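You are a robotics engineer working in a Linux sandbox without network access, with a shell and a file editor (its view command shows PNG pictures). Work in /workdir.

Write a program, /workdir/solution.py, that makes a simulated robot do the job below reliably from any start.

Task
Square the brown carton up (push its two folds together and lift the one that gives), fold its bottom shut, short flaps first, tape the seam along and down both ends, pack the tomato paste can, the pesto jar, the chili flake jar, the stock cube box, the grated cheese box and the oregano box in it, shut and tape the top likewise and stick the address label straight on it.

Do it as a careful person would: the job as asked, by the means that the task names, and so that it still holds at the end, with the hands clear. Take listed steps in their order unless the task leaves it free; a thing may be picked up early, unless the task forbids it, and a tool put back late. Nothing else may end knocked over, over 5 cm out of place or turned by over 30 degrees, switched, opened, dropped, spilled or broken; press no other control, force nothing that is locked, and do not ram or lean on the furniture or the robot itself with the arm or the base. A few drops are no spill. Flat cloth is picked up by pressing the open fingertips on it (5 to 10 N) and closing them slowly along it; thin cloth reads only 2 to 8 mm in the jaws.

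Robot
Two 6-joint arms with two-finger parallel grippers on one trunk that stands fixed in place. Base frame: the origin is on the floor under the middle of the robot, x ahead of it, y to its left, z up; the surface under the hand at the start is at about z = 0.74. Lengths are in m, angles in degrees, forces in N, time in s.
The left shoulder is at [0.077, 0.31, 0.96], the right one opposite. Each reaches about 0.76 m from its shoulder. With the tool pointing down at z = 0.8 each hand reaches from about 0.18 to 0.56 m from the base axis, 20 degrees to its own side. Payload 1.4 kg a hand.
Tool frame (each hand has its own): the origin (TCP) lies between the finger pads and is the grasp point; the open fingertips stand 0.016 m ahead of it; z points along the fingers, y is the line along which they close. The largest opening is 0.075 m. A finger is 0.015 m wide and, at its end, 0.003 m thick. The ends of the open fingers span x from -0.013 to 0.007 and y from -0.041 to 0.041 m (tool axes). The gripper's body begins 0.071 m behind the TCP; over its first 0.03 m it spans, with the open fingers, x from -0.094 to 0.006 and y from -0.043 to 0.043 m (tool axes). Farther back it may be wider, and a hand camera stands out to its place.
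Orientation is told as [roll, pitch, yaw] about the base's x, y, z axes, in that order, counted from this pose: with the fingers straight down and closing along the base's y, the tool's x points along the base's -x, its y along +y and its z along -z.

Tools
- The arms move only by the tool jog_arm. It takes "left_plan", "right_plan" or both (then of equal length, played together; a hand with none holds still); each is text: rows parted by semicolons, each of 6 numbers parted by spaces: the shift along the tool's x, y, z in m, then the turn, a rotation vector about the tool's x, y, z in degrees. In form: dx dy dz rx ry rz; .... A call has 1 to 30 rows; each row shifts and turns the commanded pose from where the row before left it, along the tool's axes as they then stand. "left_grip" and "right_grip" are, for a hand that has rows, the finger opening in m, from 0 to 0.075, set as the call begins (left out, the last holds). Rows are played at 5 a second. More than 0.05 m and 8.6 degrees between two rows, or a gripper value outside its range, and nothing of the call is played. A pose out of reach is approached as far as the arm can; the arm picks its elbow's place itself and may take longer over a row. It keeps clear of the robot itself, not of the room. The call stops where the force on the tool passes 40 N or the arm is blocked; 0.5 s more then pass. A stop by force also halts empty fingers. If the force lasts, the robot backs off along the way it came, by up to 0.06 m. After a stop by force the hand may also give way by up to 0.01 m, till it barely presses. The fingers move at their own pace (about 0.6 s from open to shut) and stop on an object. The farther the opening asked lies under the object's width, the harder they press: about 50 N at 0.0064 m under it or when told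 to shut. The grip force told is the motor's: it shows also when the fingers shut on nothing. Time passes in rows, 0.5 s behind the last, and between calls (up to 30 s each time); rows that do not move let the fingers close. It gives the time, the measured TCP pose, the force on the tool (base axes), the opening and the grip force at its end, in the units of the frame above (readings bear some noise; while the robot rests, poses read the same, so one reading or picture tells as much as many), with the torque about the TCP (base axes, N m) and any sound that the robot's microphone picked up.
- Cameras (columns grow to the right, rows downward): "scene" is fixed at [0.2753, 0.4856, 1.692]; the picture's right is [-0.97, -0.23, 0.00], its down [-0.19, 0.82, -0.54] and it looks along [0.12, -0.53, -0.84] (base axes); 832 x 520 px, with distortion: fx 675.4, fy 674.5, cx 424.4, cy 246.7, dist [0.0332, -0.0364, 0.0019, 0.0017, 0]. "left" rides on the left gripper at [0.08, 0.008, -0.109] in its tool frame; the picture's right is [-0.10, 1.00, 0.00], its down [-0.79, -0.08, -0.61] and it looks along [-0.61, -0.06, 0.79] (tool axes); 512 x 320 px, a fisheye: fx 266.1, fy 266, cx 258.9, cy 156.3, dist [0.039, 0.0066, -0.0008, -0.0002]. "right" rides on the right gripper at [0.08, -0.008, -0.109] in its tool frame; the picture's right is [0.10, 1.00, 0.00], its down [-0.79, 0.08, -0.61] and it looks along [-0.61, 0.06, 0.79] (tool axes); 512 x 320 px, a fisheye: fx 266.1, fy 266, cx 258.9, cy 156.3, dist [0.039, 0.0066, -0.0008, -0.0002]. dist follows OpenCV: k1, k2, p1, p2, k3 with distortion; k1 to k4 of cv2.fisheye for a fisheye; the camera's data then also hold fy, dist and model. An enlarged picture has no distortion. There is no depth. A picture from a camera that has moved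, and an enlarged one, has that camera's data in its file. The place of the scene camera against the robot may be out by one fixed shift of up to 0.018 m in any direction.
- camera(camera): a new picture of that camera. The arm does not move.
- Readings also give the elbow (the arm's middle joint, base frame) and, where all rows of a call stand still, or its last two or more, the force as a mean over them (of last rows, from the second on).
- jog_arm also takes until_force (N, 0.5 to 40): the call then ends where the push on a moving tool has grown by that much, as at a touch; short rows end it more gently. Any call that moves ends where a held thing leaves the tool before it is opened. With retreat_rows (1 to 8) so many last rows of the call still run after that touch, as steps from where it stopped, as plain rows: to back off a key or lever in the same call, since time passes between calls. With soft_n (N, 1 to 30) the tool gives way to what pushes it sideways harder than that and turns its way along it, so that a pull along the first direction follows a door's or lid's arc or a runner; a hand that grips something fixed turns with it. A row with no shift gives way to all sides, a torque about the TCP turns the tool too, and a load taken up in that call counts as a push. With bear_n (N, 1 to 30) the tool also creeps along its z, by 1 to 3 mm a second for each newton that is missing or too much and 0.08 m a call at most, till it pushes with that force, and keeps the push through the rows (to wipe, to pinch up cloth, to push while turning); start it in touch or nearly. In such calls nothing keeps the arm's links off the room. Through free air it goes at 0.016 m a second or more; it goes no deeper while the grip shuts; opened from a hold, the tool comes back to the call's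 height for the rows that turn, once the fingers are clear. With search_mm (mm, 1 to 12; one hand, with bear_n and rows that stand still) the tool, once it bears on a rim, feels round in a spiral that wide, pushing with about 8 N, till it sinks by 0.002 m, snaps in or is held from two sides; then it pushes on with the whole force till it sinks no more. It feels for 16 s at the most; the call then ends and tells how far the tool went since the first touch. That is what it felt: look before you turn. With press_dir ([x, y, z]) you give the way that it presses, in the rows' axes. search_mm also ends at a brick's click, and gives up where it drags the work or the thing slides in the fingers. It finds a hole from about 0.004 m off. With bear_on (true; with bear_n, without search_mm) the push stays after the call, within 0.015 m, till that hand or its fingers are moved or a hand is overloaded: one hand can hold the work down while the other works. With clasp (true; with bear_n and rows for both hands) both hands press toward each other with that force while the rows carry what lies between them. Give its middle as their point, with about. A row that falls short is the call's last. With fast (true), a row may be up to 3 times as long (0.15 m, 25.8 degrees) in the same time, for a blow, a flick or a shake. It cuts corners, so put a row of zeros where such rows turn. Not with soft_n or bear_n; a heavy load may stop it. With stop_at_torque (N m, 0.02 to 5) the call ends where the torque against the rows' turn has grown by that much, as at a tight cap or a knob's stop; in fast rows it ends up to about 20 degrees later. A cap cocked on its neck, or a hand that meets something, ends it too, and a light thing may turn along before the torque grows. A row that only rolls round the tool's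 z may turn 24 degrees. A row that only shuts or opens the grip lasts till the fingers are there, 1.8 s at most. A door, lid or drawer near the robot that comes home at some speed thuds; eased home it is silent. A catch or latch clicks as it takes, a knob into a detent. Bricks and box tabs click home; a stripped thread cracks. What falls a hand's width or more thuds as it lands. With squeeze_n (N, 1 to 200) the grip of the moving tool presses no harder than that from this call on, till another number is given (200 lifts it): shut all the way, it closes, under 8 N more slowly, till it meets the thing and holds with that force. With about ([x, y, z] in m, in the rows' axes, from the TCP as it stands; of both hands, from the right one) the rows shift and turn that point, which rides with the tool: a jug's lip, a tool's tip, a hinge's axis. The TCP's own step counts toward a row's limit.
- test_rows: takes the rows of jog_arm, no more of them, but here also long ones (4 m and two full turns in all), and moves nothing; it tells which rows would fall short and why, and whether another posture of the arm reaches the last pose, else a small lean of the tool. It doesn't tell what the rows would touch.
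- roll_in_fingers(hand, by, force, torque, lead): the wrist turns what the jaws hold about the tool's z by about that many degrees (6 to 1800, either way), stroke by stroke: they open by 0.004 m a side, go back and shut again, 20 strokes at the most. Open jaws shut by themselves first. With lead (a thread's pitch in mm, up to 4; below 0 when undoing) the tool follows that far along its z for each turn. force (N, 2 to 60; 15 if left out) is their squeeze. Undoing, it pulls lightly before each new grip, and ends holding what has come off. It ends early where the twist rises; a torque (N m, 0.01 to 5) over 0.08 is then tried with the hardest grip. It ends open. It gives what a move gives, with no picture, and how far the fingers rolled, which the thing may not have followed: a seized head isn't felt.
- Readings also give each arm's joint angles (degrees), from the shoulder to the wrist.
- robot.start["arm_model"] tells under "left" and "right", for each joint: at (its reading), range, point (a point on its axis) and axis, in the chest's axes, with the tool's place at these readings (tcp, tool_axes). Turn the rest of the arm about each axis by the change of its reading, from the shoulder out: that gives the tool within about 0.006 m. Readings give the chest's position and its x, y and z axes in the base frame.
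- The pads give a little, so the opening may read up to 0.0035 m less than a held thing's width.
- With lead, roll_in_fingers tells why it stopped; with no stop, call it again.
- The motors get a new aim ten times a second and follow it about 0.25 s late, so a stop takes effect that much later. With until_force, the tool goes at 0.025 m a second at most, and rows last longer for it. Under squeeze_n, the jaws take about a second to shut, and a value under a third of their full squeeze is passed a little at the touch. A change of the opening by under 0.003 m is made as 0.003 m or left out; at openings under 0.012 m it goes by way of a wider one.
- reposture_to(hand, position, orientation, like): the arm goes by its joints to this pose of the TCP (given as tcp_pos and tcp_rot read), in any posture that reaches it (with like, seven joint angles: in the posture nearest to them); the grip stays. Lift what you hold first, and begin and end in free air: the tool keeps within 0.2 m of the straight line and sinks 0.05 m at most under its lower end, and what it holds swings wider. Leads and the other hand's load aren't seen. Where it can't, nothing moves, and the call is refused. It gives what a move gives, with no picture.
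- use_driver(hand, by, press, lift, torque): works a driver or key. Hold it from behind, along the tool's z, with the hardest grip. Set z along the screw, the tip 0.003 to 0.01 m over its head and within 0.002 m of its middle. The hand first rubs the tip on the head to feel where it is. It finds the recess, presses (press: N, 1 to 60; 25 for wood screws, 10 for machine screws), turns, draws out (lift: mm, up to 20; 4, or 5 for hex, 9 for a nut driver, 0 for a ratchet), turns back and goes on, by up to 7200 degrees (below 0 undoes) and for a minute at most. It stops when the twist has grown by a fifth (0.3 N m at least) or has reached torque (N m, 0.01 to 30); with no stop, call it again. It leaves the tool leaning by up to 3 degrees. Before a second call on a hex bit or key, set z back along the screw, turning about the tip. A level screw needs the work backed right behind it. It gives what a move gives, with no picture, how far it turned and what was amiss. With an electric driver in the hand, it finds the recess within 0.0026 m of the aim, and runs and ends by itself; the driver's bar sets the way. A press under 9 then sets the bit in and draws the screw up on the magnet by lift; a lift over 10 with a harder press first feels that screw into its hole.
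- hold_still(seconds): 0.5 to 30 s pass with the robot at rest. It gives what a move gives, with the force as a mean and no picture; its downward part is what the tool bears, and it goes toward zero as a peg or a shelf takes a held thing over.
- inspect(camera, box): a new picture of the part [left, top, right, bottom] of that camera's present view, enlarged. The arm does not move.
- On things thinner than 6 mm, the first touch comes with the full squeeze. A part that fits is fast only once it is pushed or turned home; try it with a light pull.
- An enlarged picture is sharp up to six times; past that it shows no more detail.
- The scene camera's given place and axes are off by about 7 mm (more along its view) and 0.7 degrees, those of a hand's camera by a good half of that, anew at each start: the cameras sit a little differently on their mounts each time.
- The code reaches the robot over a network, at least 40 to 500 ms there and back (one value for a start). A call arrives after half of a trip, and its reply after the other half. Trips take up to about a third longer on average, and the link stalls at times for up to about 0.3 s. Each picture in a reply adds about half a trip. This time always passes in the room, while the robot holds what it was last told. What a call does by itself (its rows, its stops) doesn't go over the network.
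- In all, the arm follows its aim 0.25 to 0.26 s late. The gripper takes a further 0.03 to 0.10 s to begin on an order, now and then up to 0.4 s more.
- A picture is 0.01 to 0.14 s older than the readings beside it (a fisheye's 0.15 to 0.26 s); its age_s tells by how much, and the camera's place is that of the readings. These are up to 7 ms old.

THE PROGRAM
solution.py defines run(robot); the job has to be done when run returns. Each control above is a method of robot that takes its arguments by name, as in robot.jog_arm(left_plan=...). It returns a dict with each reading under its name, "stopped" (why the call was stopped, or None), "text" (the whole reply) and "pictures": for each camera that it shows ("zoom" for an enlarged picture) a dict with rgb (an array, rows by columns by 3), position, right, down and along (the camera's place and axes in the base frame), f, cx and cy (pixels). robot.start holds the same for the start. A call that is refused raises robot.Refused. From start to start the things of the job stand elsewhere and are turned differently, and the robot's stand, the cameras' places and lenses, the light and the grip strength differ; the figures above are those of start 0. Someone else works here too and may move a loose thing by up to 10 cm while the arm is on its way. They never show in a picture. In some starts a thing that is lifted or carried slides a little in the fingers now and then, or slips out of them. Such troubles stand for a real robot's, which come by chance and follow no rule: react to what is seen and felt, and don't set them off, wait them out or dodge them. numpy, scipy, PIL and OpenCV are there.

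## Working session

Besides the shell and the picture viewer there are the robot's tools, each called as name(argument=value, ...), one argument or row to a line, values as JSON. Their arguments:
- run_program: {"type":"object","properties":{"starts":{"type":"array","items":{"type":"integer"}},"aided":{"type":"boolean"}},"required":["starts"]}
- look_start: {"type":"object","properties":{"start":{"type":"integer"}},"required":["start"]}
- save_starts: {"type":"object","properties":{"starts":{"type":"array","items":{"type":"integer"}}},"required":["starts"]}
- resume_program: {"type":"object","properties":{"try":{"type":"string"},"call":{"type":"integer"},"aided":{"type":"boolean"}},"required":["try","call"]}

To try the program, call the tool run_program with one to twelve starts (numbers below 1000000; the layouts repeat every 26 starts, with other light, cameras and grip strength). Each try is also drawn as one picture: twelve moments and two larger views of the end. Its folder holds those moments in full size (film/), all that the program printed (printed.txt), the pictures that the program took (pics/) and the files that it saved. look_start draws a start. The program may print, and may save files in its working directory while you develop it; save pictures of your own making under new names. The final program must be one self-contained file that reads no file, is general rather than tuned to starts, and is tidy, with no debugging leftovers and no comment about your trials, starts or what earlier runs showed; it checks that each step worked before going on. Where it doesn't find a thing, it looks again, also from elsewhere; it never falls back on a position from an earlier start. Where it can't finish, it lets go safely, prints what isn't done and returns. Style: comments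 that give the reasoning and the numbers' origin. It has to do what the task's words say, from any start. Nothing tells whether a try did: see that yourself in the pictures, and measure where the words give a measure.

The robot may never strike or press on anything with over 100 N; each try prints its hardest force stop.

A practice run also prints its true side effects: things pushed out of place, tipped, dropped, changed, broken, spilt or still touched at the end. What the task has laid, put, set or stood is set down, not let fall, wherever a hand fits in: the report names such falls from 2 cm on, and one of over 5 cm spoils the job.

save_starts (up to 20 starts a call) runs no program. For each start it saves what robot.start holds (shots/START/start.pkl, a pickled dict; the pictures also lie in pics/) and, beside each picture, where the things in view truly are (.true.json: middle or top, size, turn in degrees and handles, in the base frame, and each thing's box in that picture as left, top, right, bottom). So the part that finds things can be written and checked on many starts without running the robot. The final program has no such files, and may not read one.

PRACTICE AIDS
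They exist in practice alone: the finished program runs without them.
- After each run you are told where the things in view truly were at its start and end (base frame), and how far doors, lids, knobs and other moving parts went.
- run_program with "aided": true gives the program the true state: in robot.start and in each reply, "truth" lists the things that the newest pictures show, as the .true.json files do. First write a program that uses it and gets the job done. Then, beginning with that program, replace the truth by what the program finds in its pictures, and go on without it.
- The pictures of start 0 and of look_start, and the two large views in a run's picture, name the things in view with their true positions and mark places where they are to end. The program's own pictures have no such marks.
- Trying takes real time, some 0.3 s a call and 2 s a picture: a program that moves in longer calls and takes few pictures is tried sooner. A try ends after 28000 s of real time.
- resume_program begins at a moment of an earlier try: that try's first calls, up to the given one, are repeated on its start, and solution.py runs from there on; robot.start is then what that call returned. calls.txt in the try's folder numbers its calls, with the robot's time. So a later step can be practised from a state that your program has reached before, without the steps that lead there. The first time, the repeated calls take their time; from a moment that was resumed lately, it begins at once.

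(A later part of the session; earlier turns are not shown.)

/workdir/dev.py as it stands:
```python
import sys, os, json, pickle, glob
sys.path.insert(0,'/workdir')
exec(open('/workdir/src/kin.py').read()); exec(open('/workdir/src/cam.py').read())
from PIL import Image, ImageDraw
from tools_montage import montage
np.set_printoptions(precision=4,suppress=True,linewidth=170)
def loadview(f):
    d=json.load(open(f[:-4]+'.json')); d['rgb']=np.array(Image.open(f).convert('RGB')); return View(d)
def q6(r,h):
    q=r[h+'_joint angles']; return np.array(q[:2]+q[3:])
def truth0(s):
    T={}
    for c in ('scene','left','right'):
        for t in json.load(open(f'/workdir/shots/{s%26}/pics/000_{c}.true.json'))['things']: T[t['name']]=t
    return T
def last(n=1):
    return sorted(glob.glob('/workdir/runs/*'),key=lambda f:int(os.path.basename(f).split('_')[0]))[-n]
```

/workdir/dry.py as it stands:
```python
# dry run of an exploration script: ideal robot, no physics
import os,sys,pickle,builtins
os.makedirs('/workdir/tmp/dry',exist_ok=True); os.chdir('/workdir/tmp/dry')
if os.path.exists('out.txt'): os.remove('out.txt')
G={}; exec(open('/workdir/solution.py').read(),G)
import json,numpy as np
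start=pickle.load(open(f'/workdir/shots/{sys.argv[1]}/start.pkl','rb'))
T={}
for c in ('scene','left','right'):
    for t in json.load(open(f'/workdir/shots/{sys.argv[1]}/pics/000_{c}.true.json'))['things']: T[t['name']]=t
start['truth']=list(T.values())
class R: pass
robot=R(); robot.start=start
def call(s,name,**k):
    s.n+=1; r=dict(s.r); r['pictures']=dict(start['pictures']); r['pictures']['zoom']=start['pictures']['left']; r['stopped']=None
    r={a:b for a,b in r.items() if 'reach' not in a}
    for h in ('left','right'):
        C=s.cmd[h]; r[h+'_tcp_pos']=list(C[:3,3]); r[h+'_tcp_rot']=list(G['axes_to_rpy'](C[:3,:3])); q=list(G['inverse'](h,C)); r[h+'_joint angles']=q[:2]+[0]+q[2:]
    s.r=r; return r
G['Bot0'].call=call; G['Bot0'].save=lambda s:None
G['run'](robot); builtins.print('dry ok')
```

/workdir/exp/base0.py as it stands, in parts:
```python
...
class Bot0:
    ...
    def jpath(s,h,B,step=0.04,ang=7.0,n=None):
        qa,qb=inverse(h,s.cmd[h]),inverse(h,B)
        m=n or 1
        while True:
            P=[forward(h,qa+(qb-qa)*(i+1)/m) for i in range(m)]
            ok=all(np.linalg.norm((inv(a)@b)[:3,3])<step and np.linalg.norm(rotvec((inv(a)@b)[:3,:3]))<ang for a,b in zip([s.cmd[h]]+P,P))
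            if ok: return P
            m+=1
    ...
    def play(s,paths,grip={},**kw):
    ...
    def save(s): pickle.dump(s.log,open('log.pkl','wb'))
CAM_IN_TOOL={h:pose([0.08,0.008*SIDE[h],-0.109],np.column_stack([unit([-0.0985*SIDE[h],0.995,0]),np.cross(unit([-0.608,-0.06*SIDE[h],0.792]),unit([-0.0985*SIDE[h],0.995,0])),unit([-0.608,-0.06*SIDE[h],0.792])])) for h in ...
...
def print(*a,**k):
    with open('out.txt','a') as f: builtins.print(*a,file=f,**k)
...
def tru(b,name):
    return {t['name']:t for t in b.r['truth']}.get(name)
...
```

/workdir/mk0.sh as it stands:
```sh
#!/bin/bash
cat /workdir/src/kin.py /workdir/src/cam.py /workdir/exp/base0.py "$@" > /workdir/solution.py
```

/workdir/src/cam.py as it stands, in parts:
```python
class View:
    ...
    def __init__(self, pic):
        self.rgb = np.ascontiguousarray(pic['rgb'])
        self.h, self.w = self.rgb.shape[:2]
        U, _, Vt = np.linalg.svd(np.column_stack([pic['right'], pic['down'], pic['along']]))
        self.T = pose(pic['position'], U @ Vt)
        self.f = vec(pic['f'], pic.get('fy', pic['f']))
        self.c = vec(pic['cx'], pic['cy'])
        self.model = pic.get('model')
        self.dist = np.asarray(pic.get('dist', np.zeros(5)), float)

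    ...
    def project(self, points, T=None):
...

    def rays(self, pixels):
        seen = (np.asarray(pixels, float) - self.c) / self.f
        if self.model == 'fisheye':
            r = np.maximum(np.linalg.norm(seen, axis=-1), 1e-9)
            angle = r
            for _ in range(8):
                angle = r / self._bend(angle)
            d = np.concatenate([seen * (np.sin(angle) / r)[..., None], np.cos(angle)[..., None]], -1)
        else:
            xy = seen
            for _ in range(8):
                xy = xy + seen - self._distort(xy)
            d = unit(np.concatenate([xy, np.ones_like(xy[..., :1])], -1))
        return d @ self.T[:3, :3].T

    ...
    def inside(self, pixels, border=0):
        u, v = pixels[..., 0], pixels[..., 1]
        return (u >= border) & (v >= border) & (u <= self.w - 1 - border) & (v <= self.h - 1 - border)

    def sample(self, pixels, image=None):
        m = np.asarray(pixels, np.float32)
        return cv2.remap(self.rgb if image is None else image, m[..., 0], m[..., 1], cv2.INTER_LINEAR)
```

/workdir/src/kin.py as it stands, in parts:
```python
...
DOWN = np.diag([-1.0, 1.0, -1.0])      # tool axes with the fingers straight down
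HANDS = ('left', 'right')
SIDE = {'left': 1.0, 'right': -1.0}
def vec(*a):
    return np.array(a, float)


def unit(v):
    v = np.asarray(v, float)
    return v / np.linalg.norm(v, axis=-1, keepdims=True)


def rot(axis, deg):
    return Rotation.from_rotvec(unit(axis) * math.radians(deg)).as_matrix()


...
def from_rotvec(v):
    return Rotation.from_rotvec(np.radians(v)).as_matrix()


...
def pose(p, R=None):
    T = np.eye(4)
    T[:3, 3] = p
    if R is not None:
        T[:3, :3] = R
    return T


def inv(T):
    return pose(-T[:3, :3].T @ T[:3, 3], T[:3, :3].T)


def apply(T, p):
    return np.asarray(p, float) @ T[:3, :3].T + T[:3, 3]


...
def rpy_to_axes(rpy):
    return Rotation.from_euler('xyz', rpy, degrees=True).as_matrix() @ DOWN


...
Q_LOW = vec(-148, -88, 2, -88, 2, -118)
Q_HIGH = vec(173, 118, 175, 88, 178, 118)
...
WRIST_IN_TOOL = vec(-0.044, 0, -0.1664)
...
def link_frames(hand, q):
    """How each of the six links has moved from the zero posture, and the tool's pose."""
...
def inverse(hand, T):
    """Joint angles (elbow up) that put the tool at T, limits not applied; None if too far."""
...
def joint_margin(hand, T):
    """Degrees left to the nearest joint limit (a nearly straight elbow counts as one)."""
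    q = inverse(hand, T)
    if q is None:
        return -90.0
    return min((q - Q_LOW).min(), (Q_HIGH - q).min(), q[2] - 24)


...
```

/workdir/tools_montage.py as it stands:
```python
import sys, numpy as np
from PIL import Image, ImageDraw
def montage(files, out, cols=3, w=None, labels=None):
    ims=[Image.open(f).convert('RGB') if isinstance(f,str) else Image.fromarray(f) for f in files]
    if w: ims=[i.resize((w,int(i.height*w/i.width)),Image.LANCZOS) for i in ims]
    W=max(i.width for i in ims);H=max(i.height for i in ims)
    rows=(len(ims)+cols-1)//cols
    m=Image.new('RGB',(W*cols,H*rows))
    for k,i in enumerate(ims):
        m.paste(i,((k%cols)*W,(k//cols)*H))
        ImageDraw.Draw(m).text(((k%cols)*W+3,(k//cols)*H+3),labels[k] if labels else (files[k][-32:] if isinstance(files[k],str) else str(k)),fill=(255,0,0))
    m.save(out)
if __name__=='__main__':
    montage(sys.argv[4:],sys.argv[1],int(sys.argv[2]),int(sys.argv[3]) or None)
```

View /workdir/tmp/m.png

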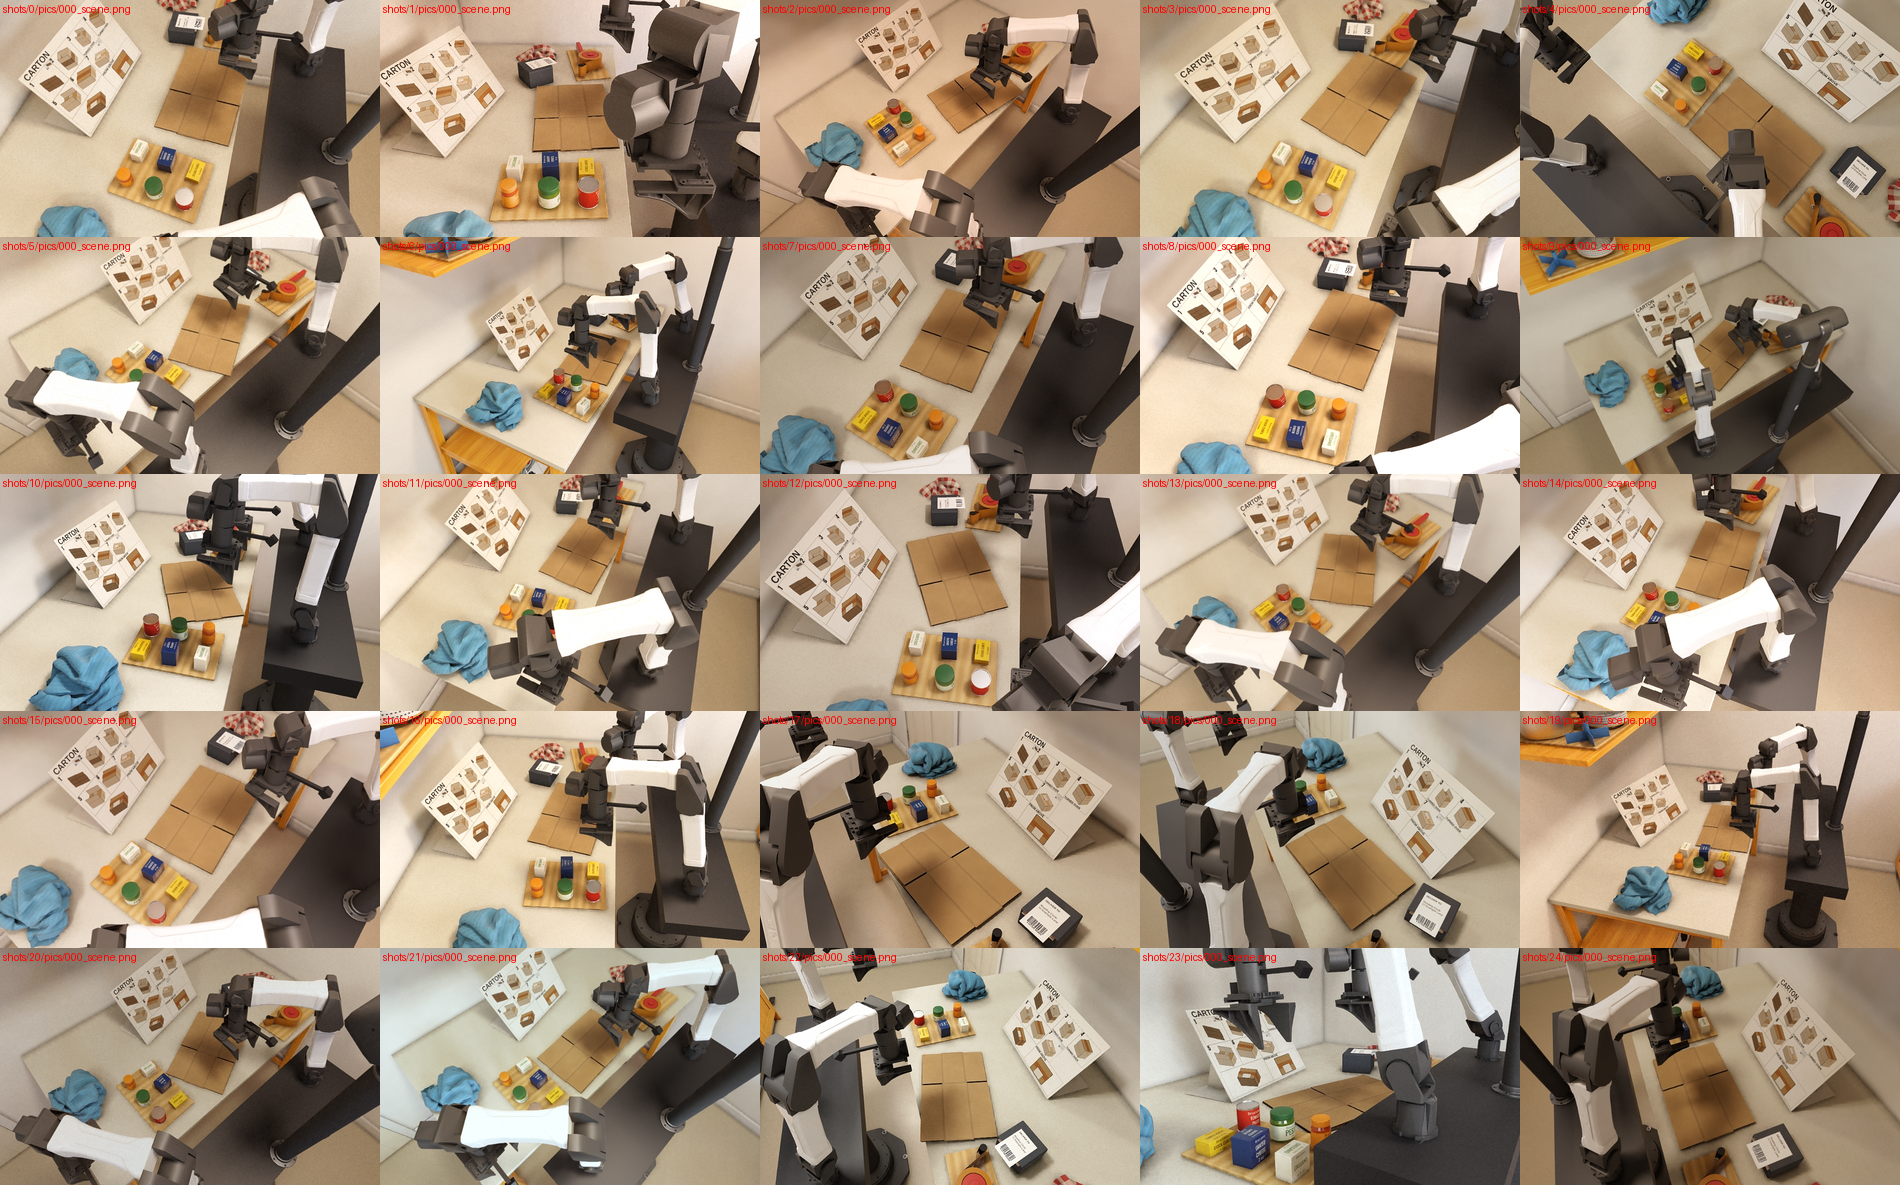

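```bash
cd /workdir; cat > exp/e17.py <<'E'
def run(robot):
    b=Bot0(robot); L,R='left','right'
    c=tru(b,'brown carton'); Q=rot(Z,c['yaw']+90); mid=vec(*c['centre'])-0.085*(Q@Y)
    rng=np.random.default_rng(1)
    park={h:pose([0.28,0.45*SIDE[h],1.02],rot(Z,20*SIDE[h])@rot(Y,-25)@DOWN) for h in HANDS}
    b.play({h:b.jpath(h,park[h]) for h in HANDS})
    for h in HANDS:
        P=[]
        while len(P)<22:
            q=rng.uniform(Q_LOW+8,Q_HIGH-8); q[0]=rng.uniform(-10,70)
            fr,T=link_frames(h,q)
            if joint_margin(h,T)<6 or np.abs(inverse(h,T)-q).max()>1: continue
            pts=apply(T,[[0,0,0.016],[-0.094,0,-0.05],[0.09,0,-0.115],WRIST_IN_TOOL])
            if pts[:,2].min()<0.89 or pts[:,0].max()>0.55 or pts[:,0].min()<0.24 or pts[:,2].max()>1.3 or (SIDE[h]*pts[:,1]).min()<-0.15: continue
            C=T@CAM_IN_TOOL[h]; p=apply(inv(C),mid); d=np.linalg.norm(p)
            if not 0.2<d<0.48 or p[2]/d<0.8 or p[1]/p[2]>0.0 or p[1]/p[2]<-0.4 or (mid-C[:3,3])[2]/d>-0.6: continue
            P.append((q,T))
        cur=inverse(h,b.cmd[h]); order=[]
        while P:
            i=int(np.argmin([np.abs(p[0]-cur).max() for p in P])); cur=P[i][0]; order.append(P.pop(i)[1])
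        order+=[order[-2],order[-3],order[-4]]
        for T in order:
            path=b.jpath(h,T)
            low=min(apply(S,[[0,0,0.016],[-0.094,0,-0.05],[0.09,0,-0.115]])[:,2].min() for S in path)
            if low<0.85: continue
            b.play({h:path+[T]}); b.call('camera',camera=h)
        b.play({h:b.jpath(h,park[h])})
    b.save()
E
./mk0.sh exp/e17.py; time python3 dry.py 7 2>&1 | tail -5 | cut -c1-200
```

```text
dry ok
real	0m5.286s
user	0m5.252s
sys	0m0.098s
```

run_program(
  starts=[7,50],
  aided=true,
)

```text
start 7: the program ran to its end; ended at 119 s after 89 calls; force stops 0; side effects: none; picture: runs/032_start7/film.png
truly, at the start (base frame, m): brown carton middle [0.451, -0.115, 0.742], turned -85.0 degrees; tomato paste can middle [0.545, 0.136, 0.78], turned 83.0 degrees; brown carton inside top [0.407, -0.119, 0.828], turned -85.0 degrees; pesto jar middle [0.447, 0.14, 0.782], turned 88.0 degrees; chili flake jar middle [0.349, 0.143, 0.784], turned 93.0 degrees; stock cube box middle [0.548, 0.236, 0.764], turned 87.0 degrees; grated cheese box middle [0.45, 0.24, 0.778], turned 92.0 degrees; oregano box middle [0.352, 0.243, 0.774], turned 86.0 degrees; address label middle [0.608, -0.493, 0.815], turned -89.0 degrees; brown carton front bottom flap middle [0.357, -0.123, 0.742], turned to 0.0 degrees (shut 90.0, open 0.0); brown carton left bottom flap middle [0.358, -0.088, 0.749], turned to 0.0 degrees (shut 90.0, open 0.0); brown carton back bottom flap middle [0.373, -0.293, 0.752], turned to 0.0 degrees (shut 90.0, open 0.0); brown carton left wall middle [0.448, -0.08, 0.749], turned to 2.0 degrees (shut 90.0, open 0.0); brown carton back wall middle [0.467, -0.284, 0.752], turned to 178.0 degrees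 (shut 90.0, open 0.0); brown carton left top flap middle [0.537, -0.072, 0.749], turned to 0.0 degrees (shut 90.0, open 0.0); brown carton front top flap middle [0.544, -0.106, 0.742], turned to 0.0 degrees (shut 90.0, open 0.0)
truly, at the end (base frame, m): brown carton middle [0.451, -0.115, 0.742], turned -85.0 degrees; tomato paste can middle [0.545, 0.136, 0.78], turned 83.0 degrees; brown carton inside top [0.407, -0.119, 0.828], turned -85.0 degrees; pesto jar middle [0.447, 0.14, 0.782], turned 88.0 degrees; chili flake jar middle [0.349, 0.143, 0.784], turned 93.0 degrees; stock cube box middle [0.548, 0.236, 0.764], turned 87.0 degrees; grated cheese box middle [0.45, 0.24, 0.778], turned 92.0 degrees; oregano box middle [0.352, 0.243, 0.774], turned 86.0 degrees; address label middle [0.608, -0.493, 0.815], turned -89.0 degrees; red tape gun middle [0.402, -0.629, 0.778], turned 90.0 degrees; brown carton right bottom flap middle [0.38, -0.327, 0.745], turned to -0.0 degrees (shut 90.0, open 0.0); brown carton back bottom flap middle [0.373, -0.293, 0.752], turned to 0.0 degrees (shut 90.0, open 0.0); packing board middle [0.403, -0.628, 0.744], turned -90.0 degrees; brown carton back wall middle [0.467, -0.284, 0.752], turned to 178.0 degrees (shut 90.0, open 0.0); goods board middle [0.448, 0.19, 0.744], turned 88.0 degrees; brown carton back top flap middle [0.56, -0.275, 0.752], turned to 0.0 degrees (shut 90.0, open 0.0)
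truly, parts that move: brown carton front bottom flap turns from 90 (shut) to 0 (open) degrees: 0 at the start, 0 to 0 on the way, 0 at the end; brown carton left bottom flap turns from 90 (shut) to 0 (open) degrees: 0 at the start, 0 to 0 on the way, 0 at the end; brown carton back bottom flap turns from 90 (shut) to 0 (open) degrees: 0 at the start, 0 to 0 on the way, 0 at the end; brown carton left wall turns from 90 (shut) to 0 (open) degrees: 2 at the start, 2 to 2 on the way, 2 at the end; brown carton back wall turns from 90 (shut) to 0 (open) degrees: 178 at the start, 178 to 178 on the way, 178 at the end; brown carton left top flap turns from 90 (shut) to 0 (open) degrees: 0 at the start, 0 to 0 on the way, 0 at the end; brown carton front top flap turns from 90 (shut) to 0 (open) degrees: 0 at the start, 0 to 0 on the way, 0 at the end; brown carton back top flap turns from 90 (shut) to 0 (open) degrees: 0 at the start, 0 to 0 on the way, 0 at the end

start 50: the program ran to its end; ended at 132 s after 105 calls; force stops 0; side effects: none; picture: runs/032_start50/film.png
truly, at the start (base frame, m): brown carton middle [0.39, 0.01, 0.742], turned -90.0 degrees; tomato paste can middle [0.317, 0.31, 0.78], turned -95.0 degrees; brown carton inside top [0.345, 0.01, 0.828], turned -90.0 degrees; pesto jar middle [0.415, 0.31, 0.782], turned -90.0 degrees; chili flake jar middle [0.513, 0.31, 0.784], turned -85.0 degrees; stock cube box middle [0.317, 0.21, 0.764], turned -91.0 degrees; grated cheese box middle [0.415, 0.21, 0.778], turned -86.0 degrees; oregano box middle [0.513, 0.21, 0.774], turned -92.0 degrees; address label middle [0.504, -0.395, 0.815], turned -90.0 degrees; brown carton back bottom flap middle [0.296, -0.16, 0.752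], turned to 0.0 degrees (shut 90.0, open 0.0); brown carton front bottom flap middle [0.296, 0.01, 0.742], turned to 0.0 degrees (shut 90.0, open 0.0); brown carton left bottom flap middle [0.3, 0.045, 0.749], turned to 0.0 degrees (shut 90.0, open 0.0); goods board middle [0.415, 0.26, 0.744], turned -90.0 degrees; brown carton back wall middle [0.39, -0.16, 0.752], turned to 178.0 degrees (shut 90.0, open 0.0); brown carton left wall middle [0.39, 0.045, 0.749], turned to 2.0 degrees (shut 90.0, open 0.0); brown carton back top flap middle [0.484, -0.16, 0.752], turned to 0.0 degrees (shut 90.0, open 0.0)
truly, at the end (base frame, m): brown carton middle [0.39, 0.01, 0.742], turned -90.0 degrees; tomato paste can middle [0.317, 0.31, 0.78], turned -95.0 degrees; brown carton inside top [0.345, 0.01, 0.828], turned -90.0 degrees; pesto jar middle [0.415, 0.31, 0.782], turned -90.0 degrees; chili flake jar middle [0.513, 0.31, 0.784], turned -85.0 degrees; stock cube box middle [0.317, 0.21, 0.764], turned -91.0 degrees; grated cheese box middle [0.415, 0.21, 0.778], turned -86.0 degrees; oregano box middle [0.513, 0.21, 0.774], turned -92.0 degrees; address label middle [0.504, -0.395, 0.815], turned -90.0 degrees; red tape gun middle [0.32, -0.485, 0.778], turned 90.0 degrees; packing board middle [0.32, -0.485, 0.744], turned -90.0 degrees; label feeder middle [0.53, -0.395, 0.777], turned -90.0 degrees; goods board middle [0.415, 0.26, 0.744], turned -90.0 degrees; brown carton right bottom flap middle [0.3, -0.195, 0.745], turned to -0.0 degrees (shut 90.0, open 0.0); brown carton right wall middle [0.39, -0.195, 0.745], turned to 2.0 degrees (shut 90.0, open 0.0); brown carton back bottom flap middle [0.296, -0.16, 0.752], turned to 0.0 degrees (shut 90.0, open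 0.0)
truly, parts that move: brown carton back bottom flap turns from 90 (shut) to 0 (open) degrees: 0 at the start, 0 to 0 on the way, 0 at the end; brown carton front bottom flap turns from 90 (shut) to 0 (open) degrees: 0 at the start, 0 to 0 on the way, 0 at the end; brown carton left bottom flap turns from 90 (shut) to 0 (open) degrees: 0 at the start, 0 to 0 on the way, 0 at the end; brown carton back wall turns from 90 (shut) to 0 (open) degrees: 178 at the start, 178 to 178 on the way, 178 at the end; brown carton left wall turns from 90 (shut) to 0 (open) degrees: 2 at the start, 2 to 2 on the way, 2 at the end; brown carton back top flap turns from 90 (shut) to 0 (open) degrees: 0 at the start, 0 to 0 on the way, 0 at the end; brown carton left top flap turns from 90 (shut) to 0 (open) degrees: 0 at the start, 0 to 0 on the way, 0 at the end; brown carton front top flap turns from 90 (shut) to 0 (open) degrees: 0 at the start, 0 to 0 on the way, 0 at the end
```

```bash
cd /workdir; python3 tools_montage.py tmp/m.png 5 380 $(ls runs/032_start7/pics/*.png | grep -v /000_ | awk 'NR%3==0' | head -10) $(ls runs/032_start50/pics/*.png | grep -v /000_ | awk 'NR%4==0' | head -10); python3 - <<'E'
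exec(open('/workdir/dev.py').read())
for s in range(0,25,2):
    T=truth0(s); c=T.get('brown carton')
    if not c: continue
    for cam in ('right',):
        V=loadview(f'/workdir/shots/{s}/pics/000_{cam}.png')
        Q=rot(Z,c['yaw']+90); c0=vec(*c['centre'])
        g=np.stack(np.meshgrid(np.linspace(-0.12,0.0,8),np.linspace(-0.25,0.1,12)),-1).reshape(-1,2)
        P=c0+g[:,:1]*(Q@X)+g[:,1:]*(Q@Y)+0.008*Z
        px=V.project(P); px=px[V.inside(px)]
        col=np.median(V.sample(px[None])[0],0)
        P=c0+0.16*(Q@X)+np.linspace(-0.25,0.1,30)[:,None]*(Q@Y); px=V.project(P); px=px[V.inside(px)]
        t=np.percentile(V.sample(px[None])[0],75,axis=0)
        print(s,col,t,np.log(col/t).round(2))
E
```

```text
0 [169.5 115.5  65. ] [232.   207.75 175.75] [-0.31 -0.59 -0.99]
2 [146.5 105.5  60.5] [207.   192.75 164.75] [-0.35 -0.6  -1.  ]
6 [152.  102.   53.5] [213.75 186.   151.  ] [-0.34 -0.6  -1.04]
8 [143.  98.  56.] [184.   136.25  83.25] [-0.25 -0.33 -0.4 ]
10 [107.   77.5  44. ] [145. 110.  66.] [-0.3  -0.35 -0.41]
12 [125.5  87.5  50. ] [181.75 141.    88.  ] [-0.37 -0.48 -0.57]
14 [177.5 124.5  70. ] [181.25 135.25  86.25] [-0.02 -0.08 -0.21]
16 [182.5 126.   71.5] [255.   252.75 208.  ] [-0.33 -0.7  -1.07]
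18 [167. 114.  65.] [248.75 218.75 181.  ] [-0.4  -0.65 -1.02]
20 [141.5 104.5  64.5] [175.25 130.75  80.5 ] [-0.21 -0.22 -0.22]
24 [185. 136.  76.] [208.5  188.   152.25] [-0.12 -0.32 -0.69]
```

View /workdir/tmp/m.png

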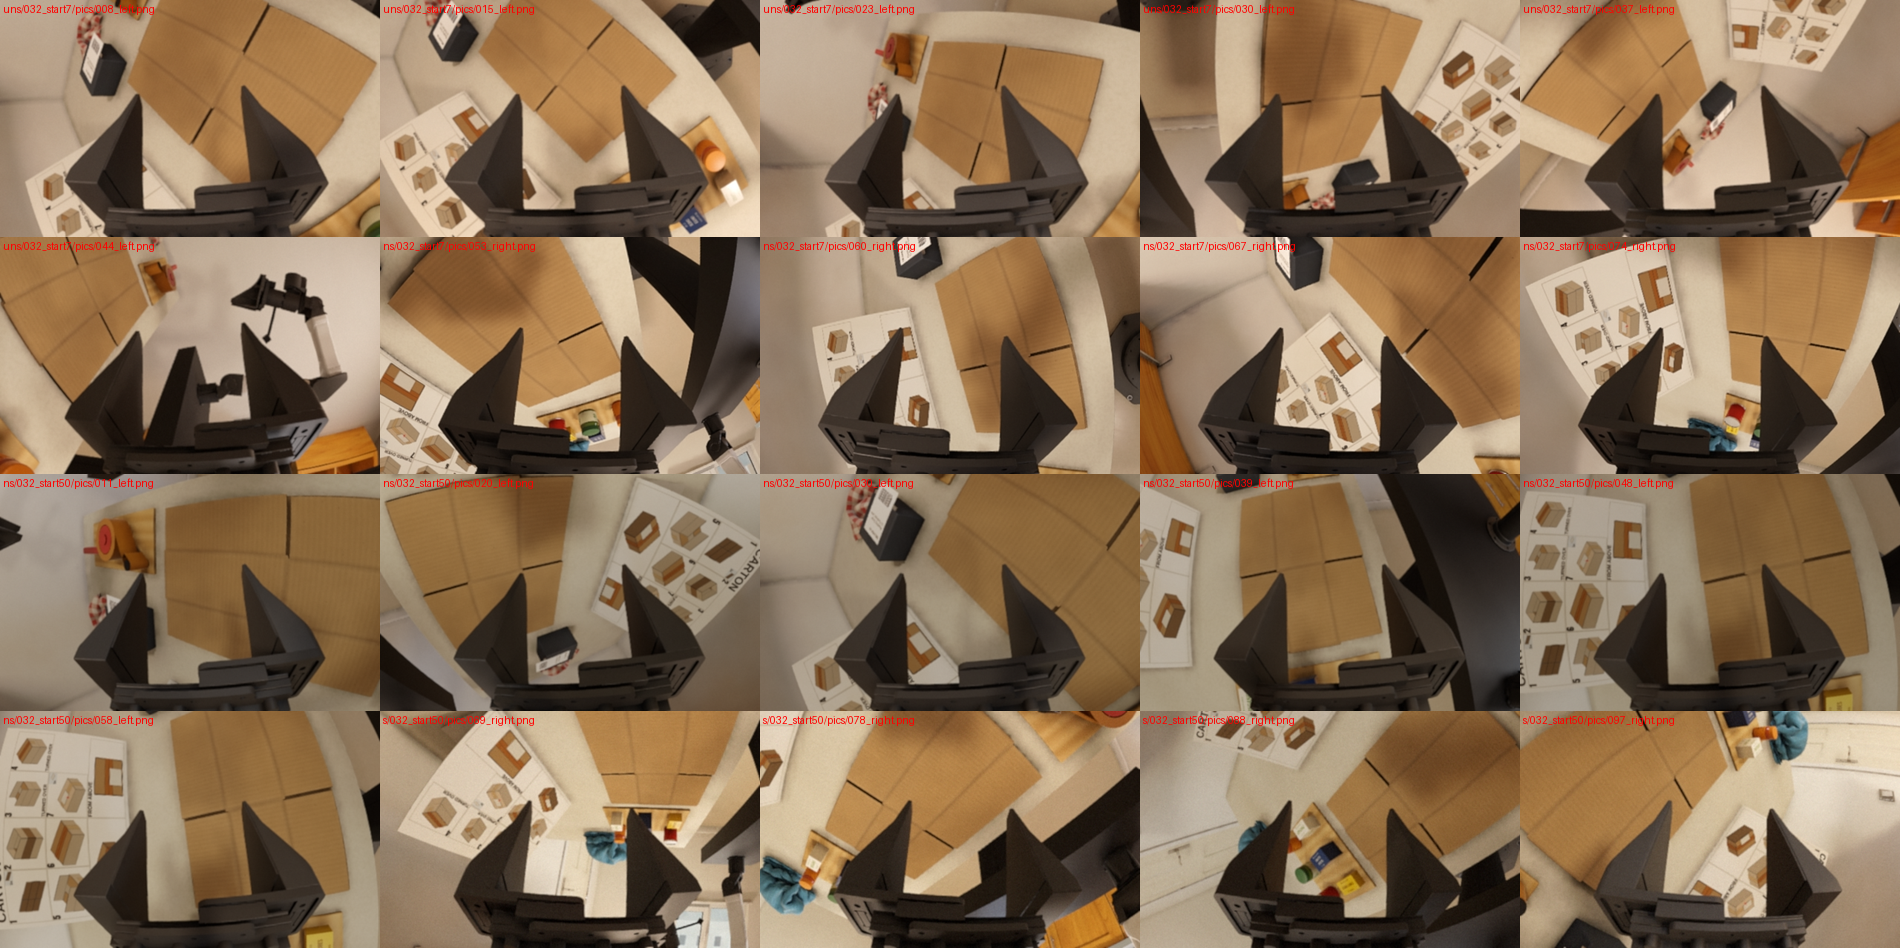

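```bash
cd /workdir; cat > src/shape.py <<'E'


# The carton, between its creases: length, width, height, flap length, board thickness.
LENGTH, WIDTH, HEIGHT, FLAP, BOARD = 0.24, 0.17, 0.101, 0.085, 0.0035
TABLE = 0.74
WALLS = ('front', 'left', 'back', 'right')


def carton_panels(T, shear=90.0, flaps=None):
    """The twelve panels as (pose, half sizes).

    T is the middle of the squared carton: x along it to the left wall, y from the front wall to the
    back wall, z from the bottom to the top.  flaps maps (wall, -1 bottom or +1 top) to degrees folded in.
    """
    a = math.radians(shear)
    lean = WIDTH * vec(-math.cos(a), math.sin(a), 0)
    left, right = vec(LENGTH, -WIDTH, 0) / 2, vec(-LENGTH, -WIDTH, 0) / 2
    panels = []
    for wall, p, q in zip(WALLS, (right, left, left + lean, right + lean), (left, left + lean, right + lean, right)):
        span = np.linalg.norm(q - p)
        along = (q - p) / span
        inward = np.cross(Z, along)
        middle = (p + q) / 2 - inward * BOARD / 2
        half_height = HEIGHT / 2 - (BOARD if wall in ('left', 'right') else 0)
        panels.append((T @ pose(middle, np.column_stack([along, inward, Z])), vec(span / 2, BOARD / 2, half_height)))
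        for end in (-1, 1):
            b = math.radians((flaps or {}).get((wall, end), 0.0))
            out = end * Z * math.cos(b) + inward * math.sin(b)
            frame = pose(middle + end * half_height * Z + out * FLAP / 2,
                         np.column_stack([along, np.cross(out, along), out]))
            panels.append((T @ frame, vec(span / 2 - 0.003, BOARD / 2, FLAP / 2)))
    return panels


def lying(x, y, phi):
    """Pose of the carton on its front wall (middle at x, y), its bottom towards the robot."""
    return pose([x, y, TABLE + BOARD + WIDTH / 2], rot(Z, phi) @ np.column_stack([Y, Z, X]))


def ray_hits(origin, rays, boxes):
    """Distance along each ray to the first box (infinite where it meets none)."""
    nearest = np.full(len(rays), np.inf)
    for T, half in boxes:
        o = (origin - T[:3, 3]) @ T[:3, :3]
        d = rays @ T[:3, :3]
        d = np.where(np.abs(d) < 1e-9, 1e-9, d)
        t0, t1 = (-half - o) / d, (half - o) / d
        enter, leave = np.minimum(t0, t1).max(1), np.maximum(t0, t1).min(1)
        nearest = np.where((enter < leave) & (enter > 0), np.minimum(nearest, enter), nearest)
    return nearest


def outline(view, camera, boxes, spacing=0.008):
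    """Points of the boxes' outline in a view: box numbers, places in those boxes, pixels, outward normals."""
    owner, local, step = [], [], []
    for i, (_, half) in enumerate(boxes):
        for k in range(3):
            count = int(2 * half[k] / spacing)
            for s1, s2 in ((1, 1), (1, -1), (-1, 1), (-1, -1)) if count else ():
                p = np.tile(half * np.roll([0, s1, s2], k), (count, 1))
                p[:, k] = half[k] * ((np.arange(count) + 0.5) * 2 / count - 1)
                owner += [i] * count
                local.append(p)
                step.append(np.tile(np.eye(3)[k] * 1e-3, (count, 1)))
    owner, local, step = np.array(owner), np.vstack(local), np.vstack(step)
    world = placed(boxes, owner, local)
    pixels = view.project(world, camera)
    tangent = view.project(placed(boxes, owner, local + step), camera) - pixels
    keep = view.inside(pixels, 2) & (np.linalg.norm(tangent, axis=1) > 0.1)
    owner, local, pixels, tangent = owner[keep], local[keep], pixels[keep], tangent[keep]
    normals = unit(tangent[:, ::-1] * [1, -1])

    def covered(offset):
        return np.isfinite(ray_hits(camera[:3, 3], view.rays(pixels + offset * normals, camera), boxes))

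    # Slots a few pixels wide show nothing of the background, so the outside must be clear for some way.
    ahead, behind = covered(0.15), covered(-0.15)
    keep = (ahead != behind) & ~np.where(ahead, covered(-5), covered(5))
    normals = np.where(ahead[:, None], -normals, normals)
    return owner[keep], local[keep], pixels[keep], normals[keep]


def placed(boxes, owner, local):
    frames = np.array([T for T, _ in boxes])[owner]
    return np.einsum('nij,nj->ni', frames[:, :3, :3], local) + frames[:, :3, 3]
E
python3 - <<'E'
s=open('/workdir/src/cam.py').read()
s=s.replace("def rays(self, pixels):","def rays(self, pixels, T=None):").replace("return d @ self.T[:3, :3].T","return d @ (self.T if T is None else T)[:3, :3].T")
open('/workdir/src/cam.py','w').write(s)
E
cat > src/fit.py <<'E'


def card_edge(view, pixels, normals, reach):
    """How much each place along the normals looks like brown card ending in front of something pale."""
    s = np.arange(-reach - 6, reach + 6.01, 0.5)
    places = pixels[:, None] + s[None, :, None] * normals[:, None]
    colour = np.log(view.sample(places, view.smooth) + 8)
    warm = colour[..., 0] - colour[..., 2]          # card reads 0.8 to 1.0, the table 0.2 to 0.35
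    blue = np.exp(colour[..., 2])
    rise = (blue[:, 14:-10] - blue[:, 10:-14]) / blue[:, 16:-8]
    score = np.clip(rise, 0, 1) * (warm[:, :-24] > 0.58) * (warm[:, 18:-6] < 0.55)
    return score * view.inside(places[:, 12:-12], 3)


def fit_outline(views, model, x0, sigma, reaches=(40, 12, 5, 3), edge=card_edge):
    """Fit parameters x so that a model's outline lies on the edges seen.

    model(x) gives the boxes and a camera pose for each view; sigma is how far x may lie from x0.
    Returns x, its covariance and, per view, the share of outline points that found an edge.
    """
    x0, sigma = np.asarray(x0, float), np.asarray(sigma, float)
    x, rng = x0.copy(), np.random.default_rng(0)
    for reach in reaches:
        boxes, cameras = model(x)
        seen = [outline(v, c, boxes) for v, c in zip(views, cameras)]
        if sum(len(s[0]) for s in seen) < 12:
            return x, np.diag(sigma ** 2), [0.0] * len(views)
        columns = []
        for step in np.diag(sigma * 0.01):
            moved, cameras = model(x + step)
            columns.append(np.concatenate([((v.project(placed(moved, o, p), c) - px) * n).sum(1)
                                           for v, c, (o, p, px, n) in zip(views, cameras, seen)]) * 100)
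        J = np.column_stack(columns)
        score = np.vstack([edge(v, s[2], s[3], reach) for v, s in zip(views, seen) if len(s[0])])
        here = (x - x0) / sigma
        if reach > 15:
            x = x + sigma * vote(J, score, here, rng)
            continue
        offset, strength = peaks(score)
        found = strength > 0.12
        move = np.zeros(len(x))
        for scale in (reach / 2, reach / 4, max(reach / 8, 0.5)):
            weight = found / (1 + ((offset - J @ move) / scale) ** 2) ** 2
            # Neighbouring points share their errors, so each counts as if it were good to 2 pixels only.
            H = J.T @ (J * weight[:, None]) / 4 + np.eye(len(x))
            move = np.linalg.solve(H, J.T @ (weight * offset) / 4 - here)
        x = x + sigma * move
    good = found & (np.abs(offset - J @ move) < 1.5)
    parts = np.split(good, np.cumsum([len(s[0]) for s in seen])[:-1])
    return x, np.linalg.inv(H) * np.outer(sigma, sigma), [p.sum() / max(len(p), 1) for p in parts]


def peaks(score):
    """Place (pixels from the middle) and height of each row's best edge, nearer ones preferred."""
    middle = (score.shape[1] - 1) / 2
    i = np.argmax(score * (1 - 0.4 * np.abs(np.arange(score.shape[1]) - middle) / middle), 1)
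    window = np.clip(i[:, None] + np.arange(-3, 4), 0, score.shape[1] - 1)
    near = np.take_along_axis(score, window, 1)
    top = near.max(1)
    weight = np.maximum(near - 0.5 * top[:, None], 0) + 1e-9
    return ((window * weight).sum(1) / weight.sum(1) - middle) / 2, top


def vote(J, score, here, rng):
    """Coarse search: the step (in sigmas) that lays most outline points near an edge."""
    rows = np.arange(len(score))[::max(1, len(score) // 250)]
    middle = (score.shape[1] - 1) // 2
    hit = (score[rows] > 0.12).astype(np.float32)
    tries = rng.normal(size=(3000, J.shape[1])) - here
    for width, spread in ((14, 0.35), (8, 0.15), (4, 0.06), (2, 0.0)):
        soft = cv2.blur(cv2.dilate(hit, np.ones((1, 2 * width + 1))), (2 * width + 1, 1))
        soft[:, [0, -1]] = 0
        place = np.clip(np.rint(2 * tries @ J[rows].T).astype(int) + middle, 0, 2 * middle)
        merit = soft[np.arange(len(rows)), place].mean(1) - 0.003 * ((tries + here) ** 2).sum(1)
        best = tries[np.argsort(-merit)[:20]]
        tries = np.vstack([best, np.repeat(best, 60, 0) + spread * rng.normal(size=(1200, J.shape[1]))])
    return best[0]
E
python3 - <<'E'
s=open('/workdir/src/cam.py').read()
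s=s.replace("        self.h, self.w =","        self.smooth = cv2.GaussianBlur(self.rgb.astype(np.float32), (0, 0), 0.7)\n        self.h, self.w =")
open('/workdir/src/cam.py','w').write(s)
s=open('/workdir/dev.py').read()
s=s.replace("from PIL","for _f in ('shape','fit'): exec(open(f'/workdir/src/{_f}.py').read())\nfrom PIL",1)
s+='''
def overlay(V,cam,boxes,scale=1):
    im=cv2.resize(V.rgb,None,fx=scale,fy=scale,interpolation=cv2.INTER_CUBIC).copy()
    o,l,px,n=outline(V,cam,boxes,0.005)
    for p in px: cv2.circle(im,tuple(np.rint((p+0.5)*scale-0.5).astype(int)),1,(0,255,0),-1)
    return im
def sheet(ims,cols,out='/workdir/tmp/m.png'):
    h=max(i.shape[0] for i in ims); w=max(i.shape[1] for i in ims); rows=-(-len(ims)//cols)
    S=np.zeros((rows*h,cols*w,3),np.uint8)
    for k,i in enumerate(ims): S[k//cols*h:k//cols*h+i.shape[0],k%cols*w:k%cols*w+i.shape[1]]=i
    Image.fromarray(S).save(out)
'''
open('/workdir/dev.py','w').write(s)
E
cat > tmp/cal1.py <<'E'
exec(open('/workdir/dev.py').read())
import time
out={}
for run,c in (('032_start7',(0.451,-0.115,5.1)),('032_start50',(0.39,0.01,0))):
    L=pickle.load(open(f'/workdir/runs/{run}/log.pkl','rb')); boxes=carton_panels(lying(*c),2.3); ims=[]; D=[]
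    for f in sorted(glob.glob(f'/workdir/runs/{run}/pics/*.png')):
        n=int(os.path.basename(f)[:3]); h=os.path.basename(f)[4:-4]
        if n==0: continue
        V=loadview(f); r=L[n-2][2]
        def model(x): return boxes,[V.T@pose(x[:3],from_rotvec(x[3:]))]
        t=time.time(); x,C,g=fit_outline([V],model,np.zeros(6),[0.012]*3+[3]*3,(45,20,10,5,3,3))
        T=model(x)[1][0]
        D.append(dict(h=h,n=n,q=q6(r,h),x=x,C=C,g=g[0],T=T,T0=V.T,qprev=None,cmd=L[n-2][3][h],f=f))
        print(n,h[0],q6(r,h).round(0),(1000*x[:3]).round(1),x[3:].round(2),'sd',(np.sqrt(np.diag(C))*[1000,1000,1000,1,1,1]).round(1)[[0,1,2,3,4]],round(g[0],2)) if n%3==0 else 0
        ims.append(overlay(V,T,boxes))
    out[run]=D; sheet(ims[::4][:12],4,f'/workdir/tmp/m_{run}.png')
pickle.dump(out,open('/workdir/tmp/cal1.pkl','wb')); print(time.time()-t)
E
python3 tmp/cal1.py
```

```text
Traceback (most recent call last):
  File "/workdir/tmp/cal1.py", line 13, in <module>
    D.append(dict(h=h,n=n,q=q6(r,h),x=x,C=C,g=g[0],T=T,T0=V.T,qprev=None,cmd=L[n-2][3][h],f=f))
                            ~~^^^^^
  File "<string>", line 11, in q6
KeyError: 'left_joint angles'
```

```bash
cd /workdir; head -8 runs/032_start7/calls.txt | cut -c1-100; ls runs/032_start7/pics | head -14 | tr '\n' ' '; python3 - <<'E'
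import pickle
L=pickle.load(open('/workdir/runs/032_start7/log.pkl','rb'))
for e in L[:5]: print(e[0],list(e[2].keys()))
E
```

```text
1 2.3 s jog_arm
2 9.0 s jog_arm
3 9.2 s camera
4 10.7 s jog_arm
5 10.8 s camera
6 12.6 s jog_arm
7 12.8 s camera
8 14.6 s jog_arm
000_left.json 000_left.png 000_right.json 000_right.png 000_scene.json 000_scene.png 004_left.json 004_left.png 006_left.json 006_left.png 008_left.json 008_left.png 011_left.json 011_left.png jog_arm ['stopped', 'text', 't', 'left_tcp_pos', 'left_tcp_rot', 'left_wrist_force', 'left_moment', 'left_finger_gap', 'left_finger_force', 'left_joint angles', 'left_elbow', 'right_tcp_pos', 'right_tcp_rot', 'right_wrist_force', 'right_moment', 'right_finger_gap', 'right_finger_force', 'right_joint angles', 'right_elbow', "left joints allow a turn about the tool's z of", "right joints allow a turn about the tool's z of", 'chest position', 'chest axes', 'truth']
jog_arm ['stopped', 'text', 't', 'left_tcp_pos', 'left_tcp_rot', 'left_wrist_force', 'left_moment', 'left_finger_gap', 'left_finger_force', 'left_joint angles', 'left_elbow', 'right_tcp_pos', 'right_tcp_rot', 'right_wrist_force', 'right_moment', 'right_finger_gap', 'right_finger_force', 'right_joint angles', 'right_elbow', "left joints allow a turn about the tool's z of", 'chest position', 'chest axes', 'truth']
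camera ['stopped', 'text', 'taken', 'truth']
jog_arm ['stopped', 'text', 't', 'left_tcp_pos', 'left_tcp_rot', 'left_wrist_force', 'left_moment', 'left_finger_gap', 'left_finger_force', 'left_joint angles', 'left_elbow', 'right_tcp_pos', 'right_tcp_rot', 'right_wrist_force', 'right_moment', 'right_finger_gap', 'right_finger_force', 'right_joint angles', 'right_elbow', "left joints allow a turn about the tool's z of", 'chest position', 'chest axes', 'truth']
camera ['stopped', 'text', 'taken', 'truth']
```

```bash
cd /workdir; sed -i 's/L\[n-2\]/L[n-3]/g' tmp/cal1.py; python3 tmp/cal1.py
```

```text
6 l [17. 38. 88. 35. 32. 49.] [0.4 5.8 4.4] [ 0.46  2.32 -1.92] sd [2.9 4.9 1.4 0.5 0.5] 0.9Traceback (most recent call last):
  File "/workdir/tmp/cal1.py", line 13, in <module>
    D.append(dict(h=h,n=n,q=q6(r,h),x=x,C=C,g=g[0],T=T,T0=V.T,qprev=None,cmd=L[n-3][3][h],f=f))
                            ~~^^^^^
  File "<string>", line 11, in q6
KeyError: 'left_joint angles'
```

```bash
cd /workdir; python3 - <<'E'
s=open('tmp/cal1.py').read()
s=s.replace("V=loadview(f); r=L[n-3][2]","""V=loadview(f)
        k=min((i for i,e in enumerate(L[:-1]) if e[0]=='jog_arm' and L[i+1][0]=='camera' and L[i+1][1]['camera']==h and i<n),key=lambda i:np.linalg.norm(apply(pose(L[i][2][h+'_tcp_pos'],rpy_to_axes(L[i][2][h+'_tcp_rot'])),CAMP[h])-V.T[:3,3])+1e-3*abs(i-n+3)); r=L[k][2]""").replace("cmd=L[n-3][3][h]","cmd=L[k][3][h],k=k").replace("out={}","out={}; CAMP={h:vec(0.08,0.008*SIDE[h],-0.109) for h in HANDS}")
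s=s.replace("if n%3==0 else 0","if n%4==0 else 0")
open('tmp/cal1.py','w').write(s)
E
python3 tmp/cal1.py
```

```text
4 l [14. 36. 88. 60. 34. 33.] [-2.4  8.8  4.4] [ 0.62  1.92 -2.25] sd [2.9 3.7 1.4 0.4 0.4] 0.87
8 l [31. 50. 65. 38. 46. 72.] [3.  6.  6.5] [ 0.45  3.   -1.01] sd [4.1 4.3 1.4 0.6 0.6] 0.79
20 l [21. 46. 52. 69. 46. 32.] [-1.1  3.1  1.4] [ 0.8   2.41 -2.06] sd [7.5 6.7 6.1 0.8 0.8] 0.85
28 l [ 43.  38.  69.  72.  65. -48.] [ 1.1 -4.3 -1. ] [ 0.72  0.83 -2.87] sd [3.5 3.  3.  0.4 0.5] 0.83
40 l [ 54.  17. 111.  -5. 112. -83.] [-8.7 -7.4  8.5] [-1.09 -1.28 -1.3 ] sd [2.5 3.8 0.8 0.4 0.3] 0.84
44 l [  22.   16.  151.  -70.   32. -110.] [-8.6 -2.4  0.9] [-1.76  0.89 -2.85] sd [6.7 7.9 6.  0.7 0.6] 0.91
48 r [ -8.  17.  95.  74.  62. -31.] [ 3.1 -1.6  5.3] [ 1.51 -2.26  0.6 ] sd [3.7 3.2 1.  0.4 0.5] 0.85
60 r [ 40.  17.  89.  79. 134. -20.] [-2.7  0.9  2.8] [ 0.43 -2.16  0.34] sd [5.  5.1 1.  0.5 0.6] 0.87
72 r [ 39.  42.  74.  62. 130. -36.] [2.9 3.2 2.4] [ 1.18 -2.06  0.52] sd [4.9 3.2 1.3 0.5 0.8] 0.87
76 r [  10.  -22.  136.   42.  100. -110.] [ 2.7 -0.5  0.8] [ 1.31 -0.55  2.43] sd [4.9 3.  2.8 0.4 0.6] 0.81
88 r [ -7.  34.  85.  74.  50. 100.] [-0.7 -8.1 12.3] [-2.09 -0.99  1.44] sd [8.7 3.7 1.6 0.6 1.3] 0.75
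100 r [ -7. -21. 149.   5.  69.  92.] [-2.1 -1.3 10.6] [-1.22 -1.63  1.97] sd [6.9 6.1 2.8 0.7 0.9] 0.8
4 l [14. 36. 88. 60. 34. 33.] [-6.6  1.   3.1] [-0.02  3.35 -0.5 ] sd [3.5 3.4 0.9 0.4 0.5] 0.67
8 l [27. 55. 54. 65. 29. 39.] [-4.8  1.   2. ] [-0.27  3.56 -1.13] sd [2.9 4.2 2.3 0.5 0.4] 0.89
20 l [ 36.  10. 107.  32.  98. -46.] [-4.4 -2.5 -3.1] [ 1.84  0.91 -0.92] sd [6.3 2.8 1.8 0.2 0.8] 0.81
32 l [41. 39. 72. 57. 68. 77.] [-3.1  0.8  6.1] [-1.19  3.31  0.02] sd [4.2 3.3 0.8 0.5 0.5] 0.71
48 l [ 22.  17. 114.  13.  51. 110.] [ 3.1 -0.6  5.2] [-1.9   1.24 -1.14] sd [8.3 3.4 2.6 0.5 1.2] 0.8
60 l [ -9.   3. 136.  64.  31.  84.] [-3.9 -1.8  8.7] [-1.17  1.66 -0.53] sd [7.4 4.  5.2 0.5 1.2] 0.91
64 r [ -8.  17.  95.  74.  62. -31.] [-5.  -0.5  0.3] [-0.53  0.81 -0.2 ] sd [3.8 4.3 2.  0.5 0.5] 0.93
76 r [  52.   20.   71.   68.  104. -101.] [-2.8  3.1  3.7] [ 0.1   1.23 -0.78] sd [6.5 7.1 2.9 0.8 0.7] 0.89
88 r [ 47.  -4. 109.  38. 112. -80.] [-4.3  0.8  3.4] [-0.23  1.49 -0.78] sd [6.1 5.9 2.8 0.6 0.7] 0.83
92 r [ 52.  39.  72.  76. 144.   5.] [-2.3  0.9 -2.3] [ 0.86  0.33 -0.74] sd [8.5 8.8 4.9 1.1 1.4] 0.54
104 r [  7.  12. 106.  63.  53. 105.] [-1.1  0.2 -1.9] [ 0.22 -0.39 -0.99] sd [10.   4.7  2.   0.6  1.4] 0.64
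0.9749515056610107
```

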